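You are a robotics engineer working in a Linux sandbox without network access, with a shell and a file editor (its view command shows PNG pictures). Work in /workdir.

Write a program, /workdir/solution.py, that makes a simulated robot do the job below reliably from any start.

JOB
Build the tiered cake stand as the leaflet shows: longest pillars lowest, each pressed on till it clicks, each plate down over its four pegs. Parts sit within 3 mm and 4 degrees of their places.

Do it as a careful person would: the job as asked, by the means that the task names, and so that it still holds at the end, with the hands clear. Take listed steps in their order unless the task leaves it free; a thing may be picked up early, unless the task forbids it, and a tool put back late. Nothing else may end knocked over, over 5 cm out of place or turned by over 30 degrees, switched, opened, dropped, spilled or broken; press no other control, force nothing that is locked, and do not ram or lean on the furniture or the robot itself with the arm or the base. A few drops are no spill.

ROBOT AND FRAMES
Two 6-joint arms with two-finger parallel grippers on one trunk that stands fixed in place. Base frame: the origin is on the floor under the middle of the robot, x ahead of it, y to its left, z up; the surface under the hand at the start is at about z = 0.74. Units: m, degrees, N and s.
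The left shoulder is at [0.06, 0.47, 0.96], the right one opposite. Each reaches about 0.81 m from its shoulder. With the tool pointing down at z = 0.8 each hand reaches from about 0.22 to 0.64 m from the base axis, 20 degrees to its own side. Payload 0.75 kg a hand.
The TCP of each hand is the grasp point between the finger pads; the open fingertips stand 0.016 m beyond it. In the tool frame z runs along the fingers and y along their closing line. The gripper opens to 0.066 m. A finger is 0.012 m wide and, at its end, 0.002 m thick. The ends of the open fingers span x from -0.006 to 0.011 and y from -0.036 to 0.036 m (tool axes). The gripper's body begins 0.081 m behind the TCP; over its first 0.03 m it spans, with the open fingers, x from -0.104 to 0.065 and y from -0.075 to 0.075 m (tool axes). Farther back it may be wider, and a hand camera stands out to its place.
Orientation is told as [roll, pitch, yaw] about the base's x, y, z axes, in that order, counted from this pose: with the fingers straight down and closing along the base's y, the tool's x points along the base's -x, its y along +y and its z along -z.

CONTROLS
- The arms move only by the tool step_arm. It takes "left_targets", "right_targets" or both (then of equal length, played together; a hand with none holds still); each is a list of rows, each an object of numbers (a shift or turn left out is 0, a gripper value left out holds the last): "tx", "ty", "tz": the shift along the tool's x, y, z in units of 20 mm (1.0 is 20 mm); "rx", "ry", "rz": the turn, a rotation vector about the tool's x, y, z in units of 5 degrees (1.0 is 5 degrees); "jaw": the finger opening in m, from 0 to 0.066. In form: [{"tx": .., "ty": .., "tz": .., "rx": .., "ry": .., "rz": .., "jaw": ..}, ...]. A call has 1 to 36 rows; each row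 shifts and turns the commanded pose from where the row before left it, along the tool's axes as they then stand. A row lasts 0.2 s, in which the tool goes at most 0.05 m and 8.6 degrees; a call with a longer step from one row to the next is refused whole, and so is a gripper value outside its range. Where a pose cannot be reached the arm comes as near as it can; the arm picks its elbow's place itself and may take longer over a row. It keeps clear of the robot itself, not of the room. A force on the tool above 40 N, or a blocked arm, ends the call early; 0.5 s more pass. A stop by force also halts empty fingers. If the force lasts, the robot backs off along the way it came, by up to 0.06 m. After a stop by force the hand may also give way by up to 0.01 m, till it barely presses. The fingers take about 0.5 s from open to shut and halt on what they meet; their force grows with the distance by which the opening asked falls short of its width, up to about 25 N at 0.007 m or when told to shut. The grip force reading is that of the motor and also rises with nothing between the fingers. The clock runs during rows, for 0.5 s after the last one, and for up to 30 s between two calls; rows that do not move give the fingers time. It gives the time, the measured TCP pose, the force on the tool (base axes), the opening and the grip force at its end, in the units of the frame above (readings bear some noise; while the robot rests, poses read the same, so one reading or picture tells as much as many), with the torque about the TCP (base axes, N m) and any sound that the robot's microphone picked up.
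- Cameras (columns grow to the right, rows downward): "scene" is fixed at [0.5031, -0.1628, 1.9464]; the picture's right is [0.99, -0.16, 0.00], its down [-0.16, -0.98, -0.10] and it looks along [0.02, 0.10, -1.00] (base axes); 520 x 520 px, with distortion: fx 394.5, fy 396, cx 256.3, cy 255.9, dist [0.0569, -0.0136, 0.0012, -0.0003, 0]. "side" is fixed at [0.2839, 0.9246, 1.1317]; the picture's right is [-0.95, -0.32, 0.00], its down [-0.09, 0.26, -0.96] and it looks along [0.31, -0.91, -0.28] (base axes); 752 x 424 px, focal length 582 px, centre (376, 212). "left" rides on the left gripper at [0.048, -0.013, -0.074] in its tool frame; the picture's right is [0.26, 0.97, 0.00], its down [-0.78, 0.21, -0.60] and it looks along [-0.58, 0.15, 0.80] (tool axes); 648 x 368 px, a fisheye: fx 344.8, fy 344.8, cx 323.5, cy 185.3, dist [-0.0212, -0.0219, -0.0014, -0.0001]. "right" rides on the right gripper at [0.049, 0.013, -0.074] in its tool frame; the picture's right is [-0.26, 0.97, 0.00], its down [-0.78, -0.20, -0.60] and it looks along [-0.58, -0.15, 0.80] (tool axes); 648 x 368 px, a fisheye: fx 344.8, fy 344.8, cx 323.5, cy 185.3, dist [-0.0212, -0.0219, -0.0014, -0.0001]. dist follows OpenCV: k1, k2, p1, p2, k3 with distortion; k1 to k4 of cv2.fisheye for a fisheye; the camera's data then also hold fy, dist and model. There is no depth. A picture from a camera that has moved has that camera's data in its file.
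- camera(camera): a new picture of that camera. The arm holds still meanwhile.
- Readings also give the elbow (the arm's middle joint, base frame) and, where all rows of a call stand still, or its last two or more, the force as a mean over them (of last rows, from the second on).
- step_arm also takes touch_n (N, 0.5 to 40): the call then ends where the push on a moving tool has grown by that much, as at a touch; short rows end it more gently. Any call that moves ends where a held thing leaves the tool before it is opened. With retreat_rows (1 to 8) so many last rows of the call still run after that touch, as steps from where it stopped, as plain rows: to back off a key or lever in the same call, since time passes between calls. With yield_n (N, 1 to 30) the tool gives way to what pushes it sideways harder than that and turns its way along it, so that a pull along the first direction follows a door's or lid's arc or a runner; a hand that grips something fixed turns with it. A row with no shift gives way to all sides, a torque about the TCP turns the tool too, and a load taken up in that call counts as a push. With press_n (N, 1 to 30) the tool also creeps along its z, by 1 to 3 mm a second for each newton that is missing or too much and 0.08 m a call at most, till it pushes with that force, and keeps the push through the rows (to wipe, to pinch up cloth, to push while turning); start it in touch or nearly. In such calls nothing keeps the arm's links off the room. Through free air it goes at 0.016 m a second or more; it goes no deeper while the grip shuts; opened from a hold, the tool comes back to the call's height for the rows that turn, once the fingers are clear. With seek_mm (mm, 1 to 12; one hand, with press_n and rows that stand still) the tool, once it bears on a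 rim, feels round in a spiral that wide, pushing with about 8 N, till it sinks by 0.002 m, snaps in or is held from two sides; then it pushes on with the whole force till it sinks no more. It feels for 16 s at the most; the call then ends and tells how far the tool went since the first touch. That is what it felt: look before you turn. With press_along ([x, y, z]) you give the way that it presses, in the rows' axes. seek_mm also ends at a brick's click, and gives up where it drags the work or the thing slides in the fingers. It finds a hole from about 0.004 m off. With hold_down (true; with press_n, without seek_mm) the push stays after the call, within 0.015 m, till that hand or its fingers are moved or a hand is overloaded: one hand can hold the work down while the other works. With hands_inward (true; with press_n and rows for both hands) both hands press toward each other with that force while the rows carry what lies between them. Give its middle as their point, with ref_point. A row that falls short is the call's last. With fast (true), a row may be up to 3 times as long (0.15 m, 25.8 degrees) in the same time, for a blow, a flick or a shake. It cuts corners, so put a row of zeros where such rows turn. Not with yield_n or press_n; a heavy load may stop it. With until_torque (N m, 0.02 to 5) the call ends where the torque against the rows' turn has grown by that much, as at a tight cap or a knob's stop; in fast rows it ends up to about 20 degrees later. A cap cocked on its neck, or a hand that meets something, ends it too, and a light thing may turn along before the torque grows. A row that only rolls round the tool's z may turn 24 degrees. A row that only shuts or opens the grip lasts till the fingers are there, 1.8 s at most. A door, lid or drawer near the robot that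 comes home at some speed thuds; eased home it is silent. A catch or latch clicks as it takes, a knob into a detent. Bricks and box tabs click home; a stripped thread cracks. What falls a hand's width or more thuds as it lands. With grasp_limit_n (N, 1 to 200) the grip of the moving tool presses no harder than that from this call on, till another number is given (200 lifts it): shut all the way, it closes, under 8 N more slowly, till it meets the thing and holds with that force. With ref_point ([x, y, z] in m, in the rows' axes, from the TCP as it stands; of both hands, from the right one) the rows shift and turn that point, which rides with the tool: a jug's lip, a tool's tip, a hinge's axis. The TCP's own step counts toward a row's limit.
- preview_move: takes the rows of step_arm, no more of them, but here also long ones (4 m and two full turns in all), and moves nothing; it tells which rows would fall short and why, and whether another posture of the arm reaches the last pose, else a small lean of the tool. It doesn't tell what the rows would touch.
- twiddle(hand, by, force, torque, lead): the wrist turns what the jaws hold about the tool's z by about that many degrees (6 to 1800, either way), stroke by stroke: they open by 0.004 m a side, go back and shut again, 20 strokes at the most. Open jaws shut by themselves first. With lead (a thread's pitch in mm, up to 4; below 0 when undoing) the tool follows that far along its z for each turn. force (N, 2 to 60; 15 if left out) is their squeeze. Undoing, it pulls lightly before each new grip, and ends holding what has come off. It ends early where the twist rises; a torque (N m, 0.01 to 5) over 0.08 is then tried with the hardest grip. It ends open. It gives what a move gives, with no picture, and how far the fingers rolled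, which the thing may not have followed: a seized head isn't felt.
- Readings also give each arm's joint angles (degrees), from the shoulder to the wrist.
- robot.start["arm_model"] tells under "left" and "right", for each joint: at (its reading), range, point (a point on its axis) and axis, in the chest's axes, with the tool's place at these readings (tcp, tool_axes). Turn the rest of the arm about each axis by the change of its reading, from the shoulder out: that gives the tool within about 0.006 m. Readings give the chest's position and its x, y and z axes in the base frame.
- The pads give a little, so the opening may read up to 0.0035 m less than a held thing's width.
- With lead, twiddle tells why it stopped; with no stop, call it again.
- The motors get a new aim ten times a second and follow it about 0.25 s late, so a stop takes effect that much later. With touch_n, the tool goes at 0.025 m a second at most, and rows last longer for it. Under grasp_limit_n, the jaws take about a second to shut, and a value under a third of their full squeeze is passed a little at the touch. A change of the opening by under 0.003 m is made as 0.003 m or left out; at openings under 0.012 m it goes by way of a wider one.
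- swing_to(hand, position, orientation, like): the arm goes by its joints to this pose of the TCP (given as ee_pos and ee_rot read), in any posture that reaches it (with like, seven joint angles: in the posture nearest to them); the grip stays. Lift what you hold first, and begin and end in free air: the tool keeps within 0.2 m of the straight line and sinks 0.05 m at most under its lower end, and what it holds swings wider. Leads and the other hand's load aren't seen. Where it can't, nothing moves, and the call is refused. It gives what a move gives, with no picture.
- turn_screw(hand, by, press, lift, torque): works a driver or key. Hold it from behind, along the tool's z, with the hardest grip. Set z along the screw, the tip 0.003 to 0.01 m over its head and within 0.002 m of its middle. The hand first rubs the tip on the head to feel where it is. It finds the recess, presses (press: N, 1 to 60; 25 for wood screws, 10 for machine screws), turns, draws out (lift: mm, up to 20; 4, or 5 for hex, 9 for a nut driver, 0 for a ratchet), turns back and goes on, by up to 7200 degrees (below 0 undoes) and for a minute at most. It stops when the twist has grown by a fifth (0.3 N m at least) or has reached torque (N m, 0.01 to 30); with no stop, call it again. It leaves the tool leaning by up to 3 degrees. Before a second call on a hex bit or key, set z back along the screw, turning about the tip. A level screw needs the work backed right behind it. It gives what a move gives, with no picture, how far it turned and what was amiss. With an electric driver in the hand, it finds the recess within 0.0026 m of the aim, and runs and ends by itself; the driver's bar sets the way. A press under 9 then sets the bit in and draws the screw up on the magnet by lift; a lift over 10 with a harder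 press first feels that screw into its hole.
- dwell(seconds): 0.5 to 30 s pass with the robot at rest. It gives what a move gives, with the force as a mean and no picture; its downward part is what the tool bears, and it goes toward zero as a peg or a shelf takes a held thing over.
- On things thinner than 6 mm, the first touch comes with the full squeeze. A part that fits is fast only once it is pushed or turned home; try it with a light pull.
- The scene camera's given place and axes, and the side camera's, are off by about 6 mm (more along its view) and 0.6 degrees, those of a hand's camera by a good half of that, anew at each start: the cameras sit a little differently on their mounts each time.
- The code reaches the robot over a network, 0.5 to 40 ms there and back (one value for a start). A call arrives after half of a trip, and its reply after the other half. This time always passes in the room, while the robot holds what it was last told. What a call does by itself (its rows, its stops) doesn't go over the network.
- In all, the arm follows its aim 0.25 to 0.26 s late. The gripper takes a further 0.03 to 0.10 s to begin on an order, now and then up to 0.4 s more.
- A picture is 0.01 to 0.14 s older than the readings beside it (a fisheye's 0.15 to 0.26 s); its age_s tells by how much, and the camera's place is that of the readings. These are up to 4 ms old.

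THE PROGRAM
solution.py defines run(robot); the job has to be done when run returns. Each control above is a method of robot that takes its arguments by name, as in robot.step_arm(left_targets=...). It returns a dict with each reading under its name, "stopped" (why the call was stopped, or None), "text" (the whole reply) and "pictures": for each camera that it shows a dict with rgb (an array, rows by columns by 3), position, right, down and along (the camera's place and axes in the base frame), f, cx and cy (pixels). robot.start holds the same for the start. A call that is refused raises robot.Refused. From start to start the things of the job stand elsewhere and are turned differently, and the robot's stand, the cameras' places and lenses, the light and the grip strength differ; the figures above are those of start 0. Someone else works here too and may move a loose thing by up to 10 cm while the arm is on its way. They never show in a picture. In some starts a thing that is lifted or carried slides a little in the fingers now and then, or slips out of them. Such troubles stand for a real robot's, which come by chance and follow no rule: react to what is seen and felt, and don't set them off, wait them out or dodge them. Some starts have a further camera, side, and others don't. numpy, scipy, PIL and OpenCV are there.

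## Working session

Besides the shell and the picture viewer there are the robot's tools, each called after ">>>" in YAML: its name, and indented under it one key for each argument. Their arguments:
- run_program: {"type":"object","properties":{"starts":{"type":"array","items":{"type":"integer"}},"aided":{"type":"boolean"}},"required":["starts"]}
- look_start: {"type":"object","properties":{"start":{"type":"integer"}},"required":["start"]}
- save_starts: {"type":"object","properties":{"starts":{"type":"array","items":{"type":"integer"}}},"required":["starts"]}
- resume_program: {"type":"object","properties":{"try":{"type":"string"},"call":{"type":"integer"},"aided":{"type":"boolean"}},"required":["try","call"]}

Start 0 reads:
clock: 0.0
left_ee_pos: [0.2765, 0.0837, 1.0784]
left_ee_rot: [0.9, 0.4, -0.1]
left_contact_force: [-0.6, 0.4, 0.2]
left_ft_torque: [0.01, 0.0, 0.01]
left_opening: 0.0659
left_finger_force: 0.1
left_joint angles: [60.7, 18.3, 0.0, 61.7, 0.0, 101.0, 60.5]
left_elbow: [0.1341, 0.338, 1.226]
right_ee_pos: [0.3673, -0.1985, 1.0207]
right_ee_rot: [-0.5, 0.5, 0.2]
right_contact_force: [0.5, 0.6, 0.5]
right_ft_torque: [-0.01, 0.0, 0.0]
right_opening: 0.0659
right_finger_force: 0.1
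right_joint angles: [41.5, 10.5, 0.0, 83.9, 0.0, 86.3, 41.2]
right_elbow: [0.1451, -0.3949, 1.2439]
chest position: [-0.0001, 0.0, 0.96]
chest axes: [[1.0, 0.0004, 0.0], [-0.0004, 1.0, 0.0], [0.0, 0.0, 1.0]]
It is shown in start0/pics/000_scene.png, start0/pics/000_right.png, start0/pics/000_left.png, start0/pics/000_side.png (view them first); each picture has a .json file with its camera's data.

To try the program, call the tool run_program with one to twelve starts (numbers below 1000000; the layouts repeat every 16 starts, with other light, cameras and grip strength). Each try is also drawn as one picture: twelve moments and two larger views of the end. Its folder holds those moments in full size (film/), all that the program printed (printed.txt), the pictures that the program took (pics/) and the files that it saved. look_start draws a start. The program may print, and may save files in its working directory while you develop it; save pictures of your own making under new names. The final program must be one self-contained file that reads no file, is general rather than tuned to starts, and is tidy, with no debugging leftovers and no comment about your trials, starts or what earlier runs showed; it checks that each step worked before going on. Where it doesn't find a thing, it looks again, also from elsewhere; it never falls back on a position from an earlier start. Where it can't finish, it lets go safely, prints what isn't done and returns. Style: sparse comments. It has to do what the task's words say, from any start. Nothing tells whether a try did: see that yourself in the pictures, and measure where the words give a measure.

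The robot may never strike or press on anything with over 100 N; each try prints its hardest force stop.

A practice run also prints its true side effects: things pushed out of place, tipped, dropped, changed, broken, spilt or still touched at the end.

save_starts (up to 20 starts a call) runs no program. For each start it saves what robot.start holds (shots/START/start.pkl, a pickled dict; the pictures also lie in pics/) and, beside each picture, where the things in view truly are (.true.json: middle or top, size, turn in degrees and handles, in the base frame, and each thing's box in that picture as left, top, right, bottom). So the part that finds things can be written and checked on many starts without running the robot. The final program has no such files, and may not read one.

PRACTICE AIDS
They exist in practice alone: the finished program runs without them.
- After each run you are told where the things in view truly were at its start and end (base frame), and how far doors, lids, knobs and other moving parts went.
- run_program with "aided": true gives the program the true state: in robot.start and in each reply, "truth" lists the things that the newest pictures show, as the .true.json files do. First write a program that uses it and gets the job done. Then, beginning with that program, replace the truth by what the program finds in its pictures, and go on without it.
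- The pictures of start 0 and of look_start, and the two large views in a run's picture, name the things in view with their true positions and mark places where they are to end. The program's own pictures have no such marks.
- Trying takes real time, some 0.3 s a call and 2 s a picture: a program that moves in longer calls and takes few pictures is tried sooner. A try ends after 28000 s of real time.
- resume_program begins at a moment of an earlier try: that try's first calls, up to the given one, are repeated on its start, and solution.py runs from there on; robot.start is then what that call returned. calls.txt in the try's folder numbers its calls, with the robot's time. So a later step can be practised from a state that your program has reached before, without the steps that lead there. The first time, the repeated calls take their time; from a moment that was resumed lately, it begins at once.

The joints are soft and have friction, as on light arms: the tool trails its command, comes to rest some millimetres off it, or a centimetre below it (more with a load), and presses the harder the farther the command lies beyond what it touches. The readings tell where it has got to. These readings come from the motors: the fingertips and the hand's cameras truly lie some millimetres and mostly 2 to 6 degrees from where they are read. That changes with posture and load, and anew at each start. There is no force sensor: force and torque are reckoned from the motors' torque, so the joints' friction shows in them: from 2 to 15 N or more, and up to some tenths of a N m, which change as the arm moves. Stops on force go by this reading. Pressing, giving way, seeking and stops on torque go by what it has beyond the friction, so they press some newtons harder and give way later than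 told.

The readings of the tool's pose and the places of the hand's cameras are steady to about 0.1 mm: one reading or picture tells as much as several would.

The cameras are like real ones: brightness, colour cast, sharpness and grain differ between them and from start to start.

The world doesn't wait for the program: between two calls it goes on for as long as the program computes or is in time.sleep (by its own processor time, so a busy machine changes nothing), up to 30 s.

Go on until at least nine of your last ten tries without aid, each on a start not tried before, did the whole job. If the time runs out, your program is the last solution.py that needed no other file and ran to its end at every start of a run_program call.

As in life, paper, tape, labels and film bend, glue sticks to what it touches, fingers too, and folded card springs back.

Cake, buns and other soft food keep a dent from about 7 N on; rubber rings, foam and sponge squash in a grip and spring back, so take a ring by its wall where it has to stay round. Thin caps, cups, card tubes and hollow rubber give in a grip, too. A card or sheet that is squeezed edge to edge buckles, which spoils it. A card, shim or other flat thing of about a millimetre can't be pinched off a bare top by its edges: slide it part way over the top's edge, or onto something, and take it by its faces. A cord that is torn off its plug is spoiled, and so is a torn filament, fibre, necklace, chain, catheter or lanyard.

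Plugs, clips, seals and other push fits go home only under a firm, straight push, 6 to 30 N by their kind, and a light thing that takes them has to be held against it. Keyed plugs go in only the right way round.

```bash
cd /workdir; ls -laR . | head -50; cat start0/pics/*.json; nproc; free -g; python3 -c "import cv2, scipy, numpy; print(cv2.__version__, scipy.__version__, numpy.__version__)"; pip list 2>/dev/null
```

```text
.:
total 16
drwxr-xr-x  4 agent agent 4096 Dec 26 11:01 .
drwxr-xr-x 22 root  root  4096 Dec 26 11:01 ..
drwxr-xr-x  2 agent agent 4096 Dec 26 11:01 pics
drwxr-xr-x  3 agent agent 4096 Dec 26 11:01 start0

./pics:
total 8
drwxr-xr-x 2 agent agent 4096 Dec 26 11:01 .
drwxr-xr-x 4 agent agent 4096 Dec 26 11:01 ..

./start0:
total 12
drwxr-xr-x 3 agent agent 4096 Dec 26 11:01 .
drwxr-xr-x 4 agent agent 4096 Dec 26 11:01 ..
drwxr-xr-x 2 agent agent 4096 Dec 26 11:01 pics

./start0/pics:
total 1636
drwxr-xr-x 2 agent agent   4096 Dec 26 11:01 .
drwxr-xr-x 3 agent agent   4096 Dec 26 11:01 ..
-rw-r--r-- 1 agent agent    276 Jan  1  1970 000_left.json
-rw-r--r-- 1 agent agent 382775 Jan  1  1970 000_left.png
-rw-r--r-- 1 agent agent    280 Jan  1  1970 000_right.json
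-rw-r--r-- 1 agent agent 355549 Jan  1  1970 000_right.png
-rw-r--r-- 1 agent agent    276 Jan  1  1970 000_scene.json
-rw-r--r-- 1 agent agent 446269 Jan  1  1970 000_scene.png
-rw-r--r-- 1 agent agent    198 Jan  1  1970 000_side.json
-rw-r--r-- 1 agent agent 460910 Jan  1  1970 000_side.png
{"position": [0.2292, 0.0692, 1.1529], "right": [-0.2533, 0.9673, 0.015], "down": [0.7812, 0.1954, 0.5928], "along": [0.5705, 0.1619, -0.8051], "f": 344.8, "cx": 323.5, "cy": 185.3, "fy": 344.8, "dist": [-0.0212, -0.0219, -0.0014, -0.0001], "model": "fisheye", "age_s": 0.237}{"position": [0.3193, -0.1849, 1.0961], "right": [0.2523, 0.9675, -0.0131], "down": [0.7826, -0.1961, 0.5909], "along": [0.5692, -0.1593, -0.8067], "f": 344.8, "cx": 323.5, "cy": 185.3, "fy": 344.8, "dist": [-0.0212, -0.0219, -0.0014, -0.0001], "model": "fisheye", "age_s": 0.228}{"position": [0.5031, -0.1628, 1.9464], "right": [0.9865, -0.1636, 0.0], "down": [-0.1629, -0.9819, -0.0963], "along": [0.0158, 0.095, -0.9954], "f": 394.5, "cx": 256.3, "cy": 255.9, "fy": 396.0, "dist": [0.0569, -0.0136, 0.0012, -0.0003, 0], "model": "radial", "age_s": 0.11}{"position": [0.2839, 0.9246, 1.1317], "right": [-0.9472, -0.3208, 0.0], "down": [-0.0895, 0.2641, -0.9603], "along": [0.308, -0.9096, -0.2789], "f": 582.5, "cx": 376.0, "cy": 212.0, "age_s": 0.096}2
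               total        used        free      shared  buff/cache   available
Mem:               3           0           3           0           0           3
Swap:              0           0           0
4.12.0 1.16.1 2.3.5
```

View /workdir/start0/pics/000_scene.png

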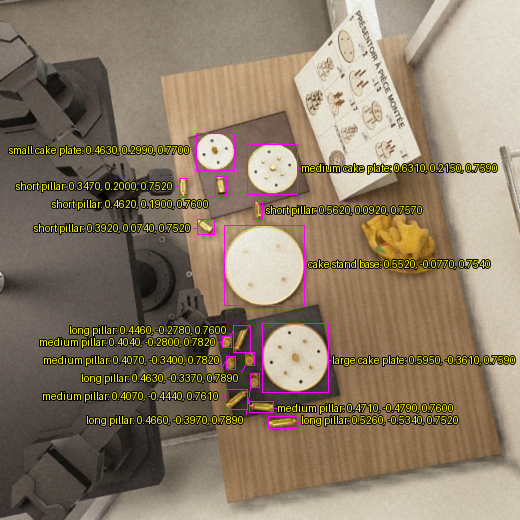

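View /workdir/start0/pics/000_right.png

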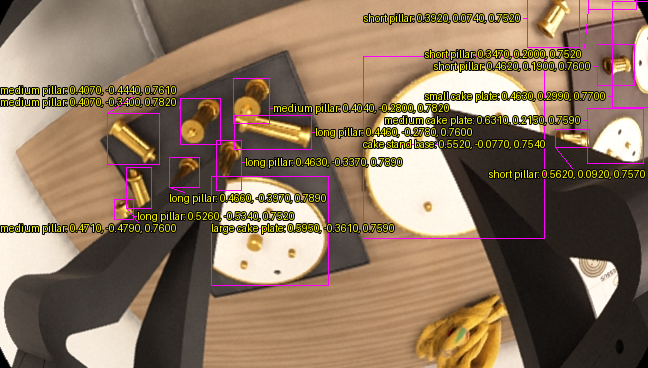

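View /workdir/start0/pics/000_left.png

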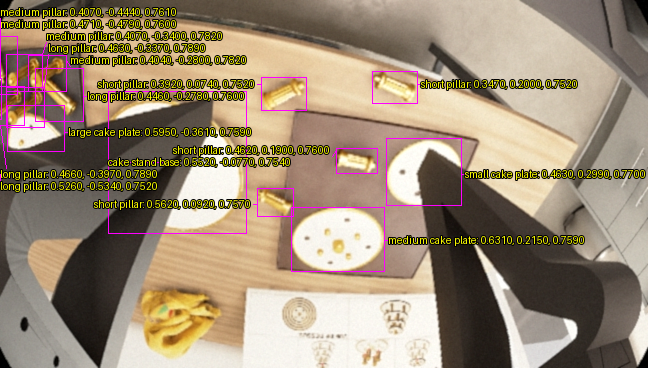

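View /workdir/start0/pics/000_side.png

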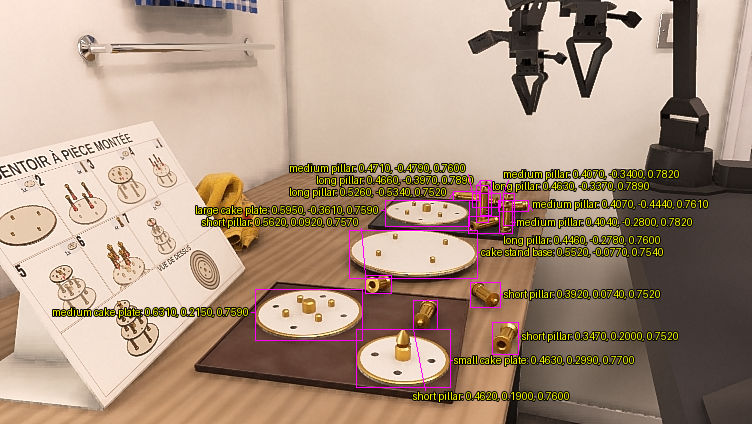

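>>> save_starts:
  starts: [0,1,2,3,4,5,6,7,8,9,10,11,12,13,14,15]

```text
shots/0: start.pkl, pics/000_scene.true.json, pics/000_right.true.json, pics/000_left.true.json, pics/000_side.true.json
shots/1: start.pkl, pics/000_scene.true.json, pics/000_right.true.json, pics/000_left.true.json, pics/000_side.true.json
shots/2: start.pkl, pics/000_scene.true.json, pics/000_right.true.json, pics/000_left.true.json, pics/000_side.true.json
shots/3: start.pkl, pics/000_scene.true.json, pics/000_right.true.json, pics/000_left.true.json, pics/000_side.true.json
shots/4: start.pkl, pics/000_scene.true.json, pics/000_right.true.json, pics/000_left.true.json, pics/000_side.true.json
shots/5: start.pkl, pics/000_scene.true.json, pics/000_right.true.json, pics/000_left.true.json, pics/000_side.true.json
shots/6: start.pkl, pics/000_scene.true.json, pics/000_right.true.json, pics/000_left.true.json, pics/000_side.true.json
shots/7: start.pkl, pics/000_scene.true.json, pics/000_right.true.json, pics/000_left.true.json, pics/000_side.true.json
shots/8: start.pkl, pics/000_scene.true.json, pics/000_right.true.json, pics/000_left.true.json, pics/000_side.true.json
shots/9: start.pkl, pics/000_scene.true.json, pics/000_right.true.json, pics/000_left.true.json, pics/000_side.true.json
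shots/10: start.pkl, pics/000_scene.true.json, pics/000_right.true.json, pics/000_left.true.json, pics/000_side.true.json
shots/11: start.pkl, pics/000_scene.true.json, pics/000_right.true.json, pics/000_left.true.json, pics/000_side.true.json
shots/12: start.pkl, pics/000_scene.true.json, pics/000_right.true.json, pics/000_left.true.json, pics/000_side.true.json
shots/13: start.pkl, pics/000_scene.true.json, pics/000_right.true.json, pics/000_left.true.json, pics/000_side.true.json
shots/14: start.pkl, pics/000_scene.true.json, pics/000_right.true.json, pics/000_left.true.json, pics/000_side.true.json
shots/15: start.pkl, pics/000_scene.true.json, pics/000_right.true.json, pics/000_left.true.json, pics/000_side.true.json
```

```bash
cd /workdir; ls -R shots/0; python3 -c "
import json,pickle
d=json.load(open('shots/0/pics/000_scene.true.json'))
for t in (d if isinstance(d,list) else d.items()): print(t)
s=pickle.load(open('shots/0/start.pkl','rb'))
for k,v in s.items():
    if k!='pictures': print(k, v)
for k,v in s['pictures'].items(): print(k,{a:(b if a!='rgb' else b.shape) for a,b in v.items()})
"
```

```text
shots/0:
pics
start.pkl

shots/0/pics:
000_left.json
000_left.png
000_left.true.json
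000_right.json
000_right.png
000_right.true.json
000_scene.json
000_scene.png
000_scene.true.json
000_side.json
000_side.png
000_side.true.json
('time_s', 0.0)
('things', [{'name': 'cake stand base', 'centre': [0.552, -0.077, 0.754], 'size': [0.24, 0.24, 0.028], 'yaw': -91.0, 'tilt': 0, 'foot_top_z': [0.74, 0.768], 'box': [224, 225, 304, 305]}, {'name': 'large cake plate', 'centre': [0.595, -0.361, 0.759], 'size': [0.196, 0.196, 0.022], 'yaw': -87.0, 'tilt': 0, 'foot_top_z': [0.748, 0.77], 'box': [262, 323, 328, 392]}, {'name': 'medium cake plate', 'centre': [0.631, 0.215, 0.759], 'size': [0.156, 0.156, 0.022], 'yaw': -88.0, 'tilt': 0, 'foot_top_z': [0.748, 0.77], 'box': [247, 144, 297, 194]}, {'name': 'small cake plate', 'centre': [0.463, 0.299, 0.77], 'size': [0.116, 0.116, 0.044], 'yaw': -84.0, 'tilt': 0, 'foot_top_z': [0.748, 0.792], 'box': [196, 133, 234, 170]}, {'name': 'long pillar', 'centre': [0.446, -0.278, 0.76], 'size': [0.025, 0.025, 0.082], 'yaw': -123.0, 'tilt': 90, 'foot_top_z': [0.747, 0.773], 'box': [233, 325, 250, 352]}, {'name': 'long pillar', 'centre': [0.463, -0.337, 0.789], 'size': [0.025, 0.025, 0.082], 'yaw': -87.0, 'tilt': 0, 'foot_top_z': [0.748, 0.83], 'box': [245, 352, 254, 365]}, {'name': 'long pillar', 'centre': [0.466, -0.397, 0.789], 'size': [0.025, 0.025, 0.082], 'yaw': -87.0, 'tilt': 0, 'foot_top_z': [0.748, 0.83], 'box': [250, 373, 259, 387]}, {'name': 'long pillar', 'centre': [0.526, -0.534, 0.752], 'size': [0.025, 0.025, 0.082], 'yaw': -4.0, 'tilt': 90, 'foot_top_z': [0.739, 0.765], 'box': [268, 416, 297, 428]}, {'name': 'medium pillar', 'centre': [0.404, -0.28, 0.782], 'size': [0.025, 0.025, 0.068], 'yaw': -87.0, 'tilt': 0, 'foot_top_z': [0.748, 0.816], 'box': [222, 336, 231, 347]}, {'name': 'medium pillar', 'centre': [0.407, -0.34,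 0.782], 'size': [0.025, 0.025, 0.068], 'yaw': -87.0, 'tilt': 0, 'foot_top_z': [0.748, 0.816], 'box': [226, 356, 235, 369]}, {'name': 'medium pillar', 'centre': [0.471, -0.479, 0.76], 'size': [0.025, 0.025, 0.068], 'yaw': 162.0, 'tilt': 91, 'foot_top_z': [0.747, 0.773], 'box': [249, 401, 273, 412]}, {'name': 'medium pillar', 'centre': [0.407, -0.444, 0.761], 'size': [0.025, 0.025, 0.068], 'yaw': 27.0, 'tilt': 91, 'foot_top_z': [0.747, 0.774], 'box': [225, 389, 247, 409]}, {'name': 'short pillar', 'centre': [0.462, 0.19, 0.76], 'size': [0.025, 0.025, 0.054], 'yaw': 91.0, 'tilt': 91, 'foot_top_z': [0.747, 0.773], 'box': [215, 176, 226, 195]}, {'name': 'short pillar', 'centre': [0.562, 0.092, 0.757], 'size': [0.025, 0.025, 0.054], 'yaw': -97.0, 'tilt': 105, 'foot_top_z': [0.737, 0.776], 'box': [253, 201, 262, 219]}, {'name': 'short pillar', 'centre': [0.347, 0.2, 0.752], 'size': [0.025, 0.025, 0.054], 'yaw': -6.0, 'tilt': 91, 'foot_top_z': [0.734, 0.77], 'box': [179, 178, 187, 197]}, {'name': 'short pillar', 'centre': [0.392, 0.074, 0.752], 'size': [0.025, 0.025, 0.054], 'yaw': -138.0, 'tilt': 91, 'foot_top_z': [0.736, 0.768], 'box': [197, 219, 214, 234]}])
stopped None
text clock: 0.0
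left_ee_pos: [0.2765, 0.0837, 1.0784]
left_ee_rot: [0.9, 0.4, -0.1]
left_contact_force: [-0.6, 0.4, 0.2]
left_ft_torque: [0.01, 0.0, 0.01]
left_opening: 0.0659
left_finger_force: 0.1
left_joint angles: [60.7, 18.3, 0.0, 61.7, 0.0, 101.0, 60.5]
left_elbow: [0.1341, 0.338, 1.226]
right_ee_pos: [0.3673, -0.1985, 1.0207]
right_ee_rot: [-0.5, 0.5, 0.2]
right_contact_force: [0.5, 0.6, 0.5]
right_ft_torque: [-0.01, 0.0, 0.0]
right_opening: 0.0659
right_finger_force: 0.1
right_joint angles: [41.5, 10.5, 0.0, 83.9, 0.0, 86.3, 41.2]
right_elbow: [0.1451, -0.3949, 1.2439]
chest position: [-0.0001, 0.0, 0.96]
chest axes: [[1.0, 0.0004, 0.0], [-0.0004, 1.0, 0.0], [0.0, 0.0, 1.0]]
clock 0.0
left_ee_pos [0.2765, 0.0837, 1.0784]
left_ee_rot [0.9, 0.4, -0.1]
left_contact_force [-0.6, 0.4, 0.2]
left_ft_torque [0.01, 0.0, 0.01]
left_opening 0.0659
left_finger_force 0.1
left_joint angles [60.7, 18.3, 0.0, 61.7, 0.0, 101.0, 60.5]
left_elbow [0.1341, 0.338, 1.226]
right_ee_pos [0.3673, -0.1985, 1.0207]
right_ee_rot [-0.5, 0.5, 0.2]
right_contact_force [0.5, 0.6, 0.5]
right_ft_torque [-0.01, 0.0, 0.0]
right_opening 0.0659
right_finger_force 0.1
right_joint angles [41.5, 10.5, 0.0, 83.9, 0.0, 86.3, 41.2]
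right_elbow [0.1451, -0.3949, 1.2439]
chest position [-0.0001, 0.0, 0.96]
chest axes [[1.0, 0.0004, 0.0], [-0.0004, 1.0, 0.0], [0.0, 0.0, 1.0]]
arm_model {'left': {'at': [60.74, 18.33, 0.0, 61.67, 0.0, 100.98, 60.54], 'range': [[-175.0, 175.0], [-104.0, 70.0], [0.0, 0.0], [2.0, 178.0], [-175.0, 175.0], [-105.0, 126.0], [-175.0, 175.0]], 'point': [[0.06, 0.47, -0.048], [0.06, 0.47, 0.0], [0.06, 0.47, 0.0], [0.1337, 0.3384, 0.266], [0.23, 0.1665, 0.3008], [0.2781, 0.0806, 0.3181], [0.2773, 0.0822, 0.2134]], 'axis': [[0.0, 0.0, -1.0], [0.8724, 0.4887, 0.0], [0.0, 0.0, 0.0], [0.8724, 0.4887, 0.0], [-0.4813, 0.8592, -0.1736], [0.8724, 0.4887, 0.0001], [0.0084, -0.015, 0.9999]], 'slides': [False, False, False, False, False, False, False], 'tcp': [0.2765, 0.0836, 0.1184], 'tool_axes': [[-1.0, 0.0027, 0.0076], [0.0028, 0.9999, 0.015], [-0.0076, 0.015, -0.9999]]}, 'right': {'at': [41.49, 10.55, 0.0, 83.92, 0.0, 86.31, 41.22], 'range': [[-175.0, 175.0], [-104.0, 70.0], [0.0, 0.0], [2.0, 178.0], [-175.0, 175.0], [-105.0, 126.0], [-175.0, 175.0]], 'point': [[0.06, -0.47, -0.048], [0.06, -0.47, 0.0], [0.06, -0.47, 0.0], [0.145, -0.3948, 0.284], [0.2944, -0.2628, 0.2684], [0.369, -0.1967, 0.2607], [0.368, -0.1977, 0.1559]], 'axis': [[0.0, 0.0, 1.0], [-0.6624, 0.7491, 0.0], [0.0, 0.0, 0.0], [-0.6624, 0.7491, 0.0], [0.7468, 0.6604, -0.0779], [-0.6624, 0.7491, 0.0], [-0.0102, -0.009, -0.9999]], 'slides': [False, False, False, False, False, False, False], 'tcp': [0.3671, -0.1985, 0.0609], 'tool_axes': [[-0.9999, -0.0038, 0.0094], [-0.0039, 1.0, -0.009], [-0.0094, -0.009, -0.9999]]}}
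scene {'position': array([ 0.5031, -0.1628,  1.9464]), 'right': array([ 0.9865, -0.1636,  0.    ]), 'down': array([-0.1629, -0.9819, -0.0963]), 'along': array([ 0.0158,  0.095 , -0.9954]), 'f': 394.5, 'cx': 256.3, 'cy': 255.9, 'fy': 396.0, 'dist': array([ 0.0569, -0.0136,  0.0012, -0.0003,  0.    ]), 'model': 'radial', 'age_s': 0.11, 'rgb': (520, 520, 3)}
right {'position': array([ 0.3193, -0.1849,  1.0961]), 'right': array([ 0.2523,  0.9675, -0.0131]), 'down': array([ 0.7826, -0.1961,  0.5909]), 'along': array([ 0.5692, -0.1593, -0.8067]), 'f': 344.8, 'cx': 323.5, 'cy': 185.3, 'fy': 344.8, 'dist': array([-0.0212, -0.0219, -0.0014, -0.0001]), 'model': 'fisheye', 'age_s': 0.228, 'rgb': (368, 648, 3)}
left {'position': array([0.2292, 0.0692, 1.1529]), 'right': array([-0.2533,  0.9673,  0.015 ]), 'down': array([0.7812, 0.1954, 0.5928]), 'along': array([ 0.5705,  0.1619, -0.8051]), 'f': 344.8, 'cx': 323.5, 'cy': 185.3, 'fy': 344.8, 'dist': array([-0.0212, -0.0219, -0.0014, -0.0001]), 'model': 'fisheye', 'age_s': 0.237, 'rgb': (368, 648, 3)}
side {'position': array([0.2839, 0.9246, 1.1317]), 'right': array([-0.9472, -0.3208,  0.    ]), 'down': array([-0.0895,  0.2641, -0.9603]), 'along': array([ 0.308 , -0.9096, -0.2789]), 'f': 582.5, 'cx': 376.0, 'cy': 212.0, 'age_s': 0.096, 'rgb': (424, 752, 3)}
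```

```bash
cd /workdir; mkdir -p v; python3 -c "
import pickle,cv2,numpy as np
S=[pickle.load(open(f'shots/{i}/start.pkl','rb')) for i in range(16)]
for k in range(2):
  ims=[S[i]['pictures']['scene']['rgb'] for i in range(8*k,8*k+8)]
  print([i.shape for i in ims])
  ims=[cv2.resize(i,(500,500)) for i in ims]
  cv2.imwrite(f'v/scenes{k}.png',np.vstack([np.hstack(ims[:4]),np.hstack(ims[4:])])[:,:,::-1])
for i,s in enumerate(S): print(i,{k:(v['rgb'].shape,v['f'],v['position']) for k,v in s['pictures'].items() if k in('scene','side')})
im=S[0]['pictures']['side']['rgb']
cv2.imwrite('v/a.png',cv2.resize(im,None,fx=2.5,fy=2.5,interpolation=cv2.INTER_CUBIC)[:,:,::-1])
"
```

```text
[(520, 520, 3), (520, 520, 3), (520, 520, 3), (520, 520, 3), (520, 520, 3), (520, 520, 3), (520, 520, 3), (520, 520, 3)]
[(520, 520, 3), (520, 520, 3), (520, 520, 3), (520, 520, 3), (520, 520, 3), (520, 520, 3), (520, 520, 3), (520, 520, 3)]
0 {'scene': ((520, 520, 3), 394.5, array([ 0.5031, -0.1628,  1.9464])), 'side': ((424, 752, 3), 582.5, array([0.2839, 0.9246, 1.1317]))}
1 {'scene': ((520, 520, 3), 491.5, array([ 0.6579, -0.2251,  1.9274])), 'side': ((424, 752, 3), 582.5, array([0.0491, 1.2929, 1.452 ]))}
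2 {'scene': ((520, 520, 3), 412.3, array([ 0.3947, -0.2086,  1.9151])), 'side': ((424, 752, 3), 582.5, array([-0.0109,  0.8197,  1.2477]))}
3 {'scene': ((520, 520, 3), 377.1, array([0.4961, 0.0646, 2.0159])), 'side': ((424, 752, 3), 582.5, array([-0.0421,  1.3785,  1.1823]))}
4 {'scene': ((520, 520, 3), 421.3, array([ 0.457 , -0.0828,  1.9827])), 'side': ((424, 752, 3), 582.5, array([-0.0517,  0.958 ,  1.2719]))}
5 {'scene': ((520, 520, 3), 605.2, array([-0.1934,  0.0958,  2.1979])), 'side': ((424, 752, 3), 582.5, array([0.0485, 0.9421, 1.1682]))}
6 {'scene': ((520, 520, 3), 578.5, array([ 0.2326, -0.3489,  2.2473])), 'side': ((424, 752, 3), 582.5, array([0.167 , 1.2842, 1.3425]))}
7 {'scene': ((520, 520, 3), 439.9, array([ 0.2607, -0.2321,  1.9221])), 'side': ((424, 752, 3), 582.5, array([0.1288, 0.9873, 1.16  ]))}
8 {'scene': ((520, 520, 3), 461.4, array([ 0.1015, -0.1545,  1.8866])), 'side': ((424, 752, 3), 582.5, array([0.4959, 0.9519, 1.1532]))}
9 {'scene': ((520, 520, 3), 625.9, array([ 0.1576, -0.3669,  2.1966])), 'side': ((424, 752, 3), 582.5, array([0.1786, 0.967 , 1.1287]))}
10 {'scene': ((520, 520, 3), 445.2, array([ 0.3036, -0.0783,  1.9865])), 'side': ((424, 752, 3), 526.1, array([0.5338, 0.9507, 1.3476]))}
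11 {'scene': ((520, 520, 3), 465.0, array([ 0.1745, -0.2008,  1.9003])), 'side': ((424, 752, 3), 582.5, array([0.005 , 0.9147, 1.2119]))}
12 {'scene': ((520, 520, 3), 473.1, array([ 0.1686, -0.2231,  1.9149])), 'side': ((424, 752, 3), 582.5, array([0.0455, 1.2567, 1.3168]))}
13 {'scene': ((520, 520, 3), 339.1, array([0.3184, 0.1424, 1.9538])), 'side': ((424, 752, 3), 582.5, array([0.3731, 0.9206, 1.3385]))}
14 {'scene': ((520, 520, 3), 484.7, array([0.7804, 0.2044, 1.9117])), 'side': ((424, 752, 3), 582.5, array([0.137 , 0.9976, 1.3291]))}
15 {'scene': ((520, 520, 3), 464.7, array([ 0.5336, -0.3314,  1.8852])), 'side': ((424, 752, 3), 582.5, array([0.1753, 0.9098, 1.3106]))}
```

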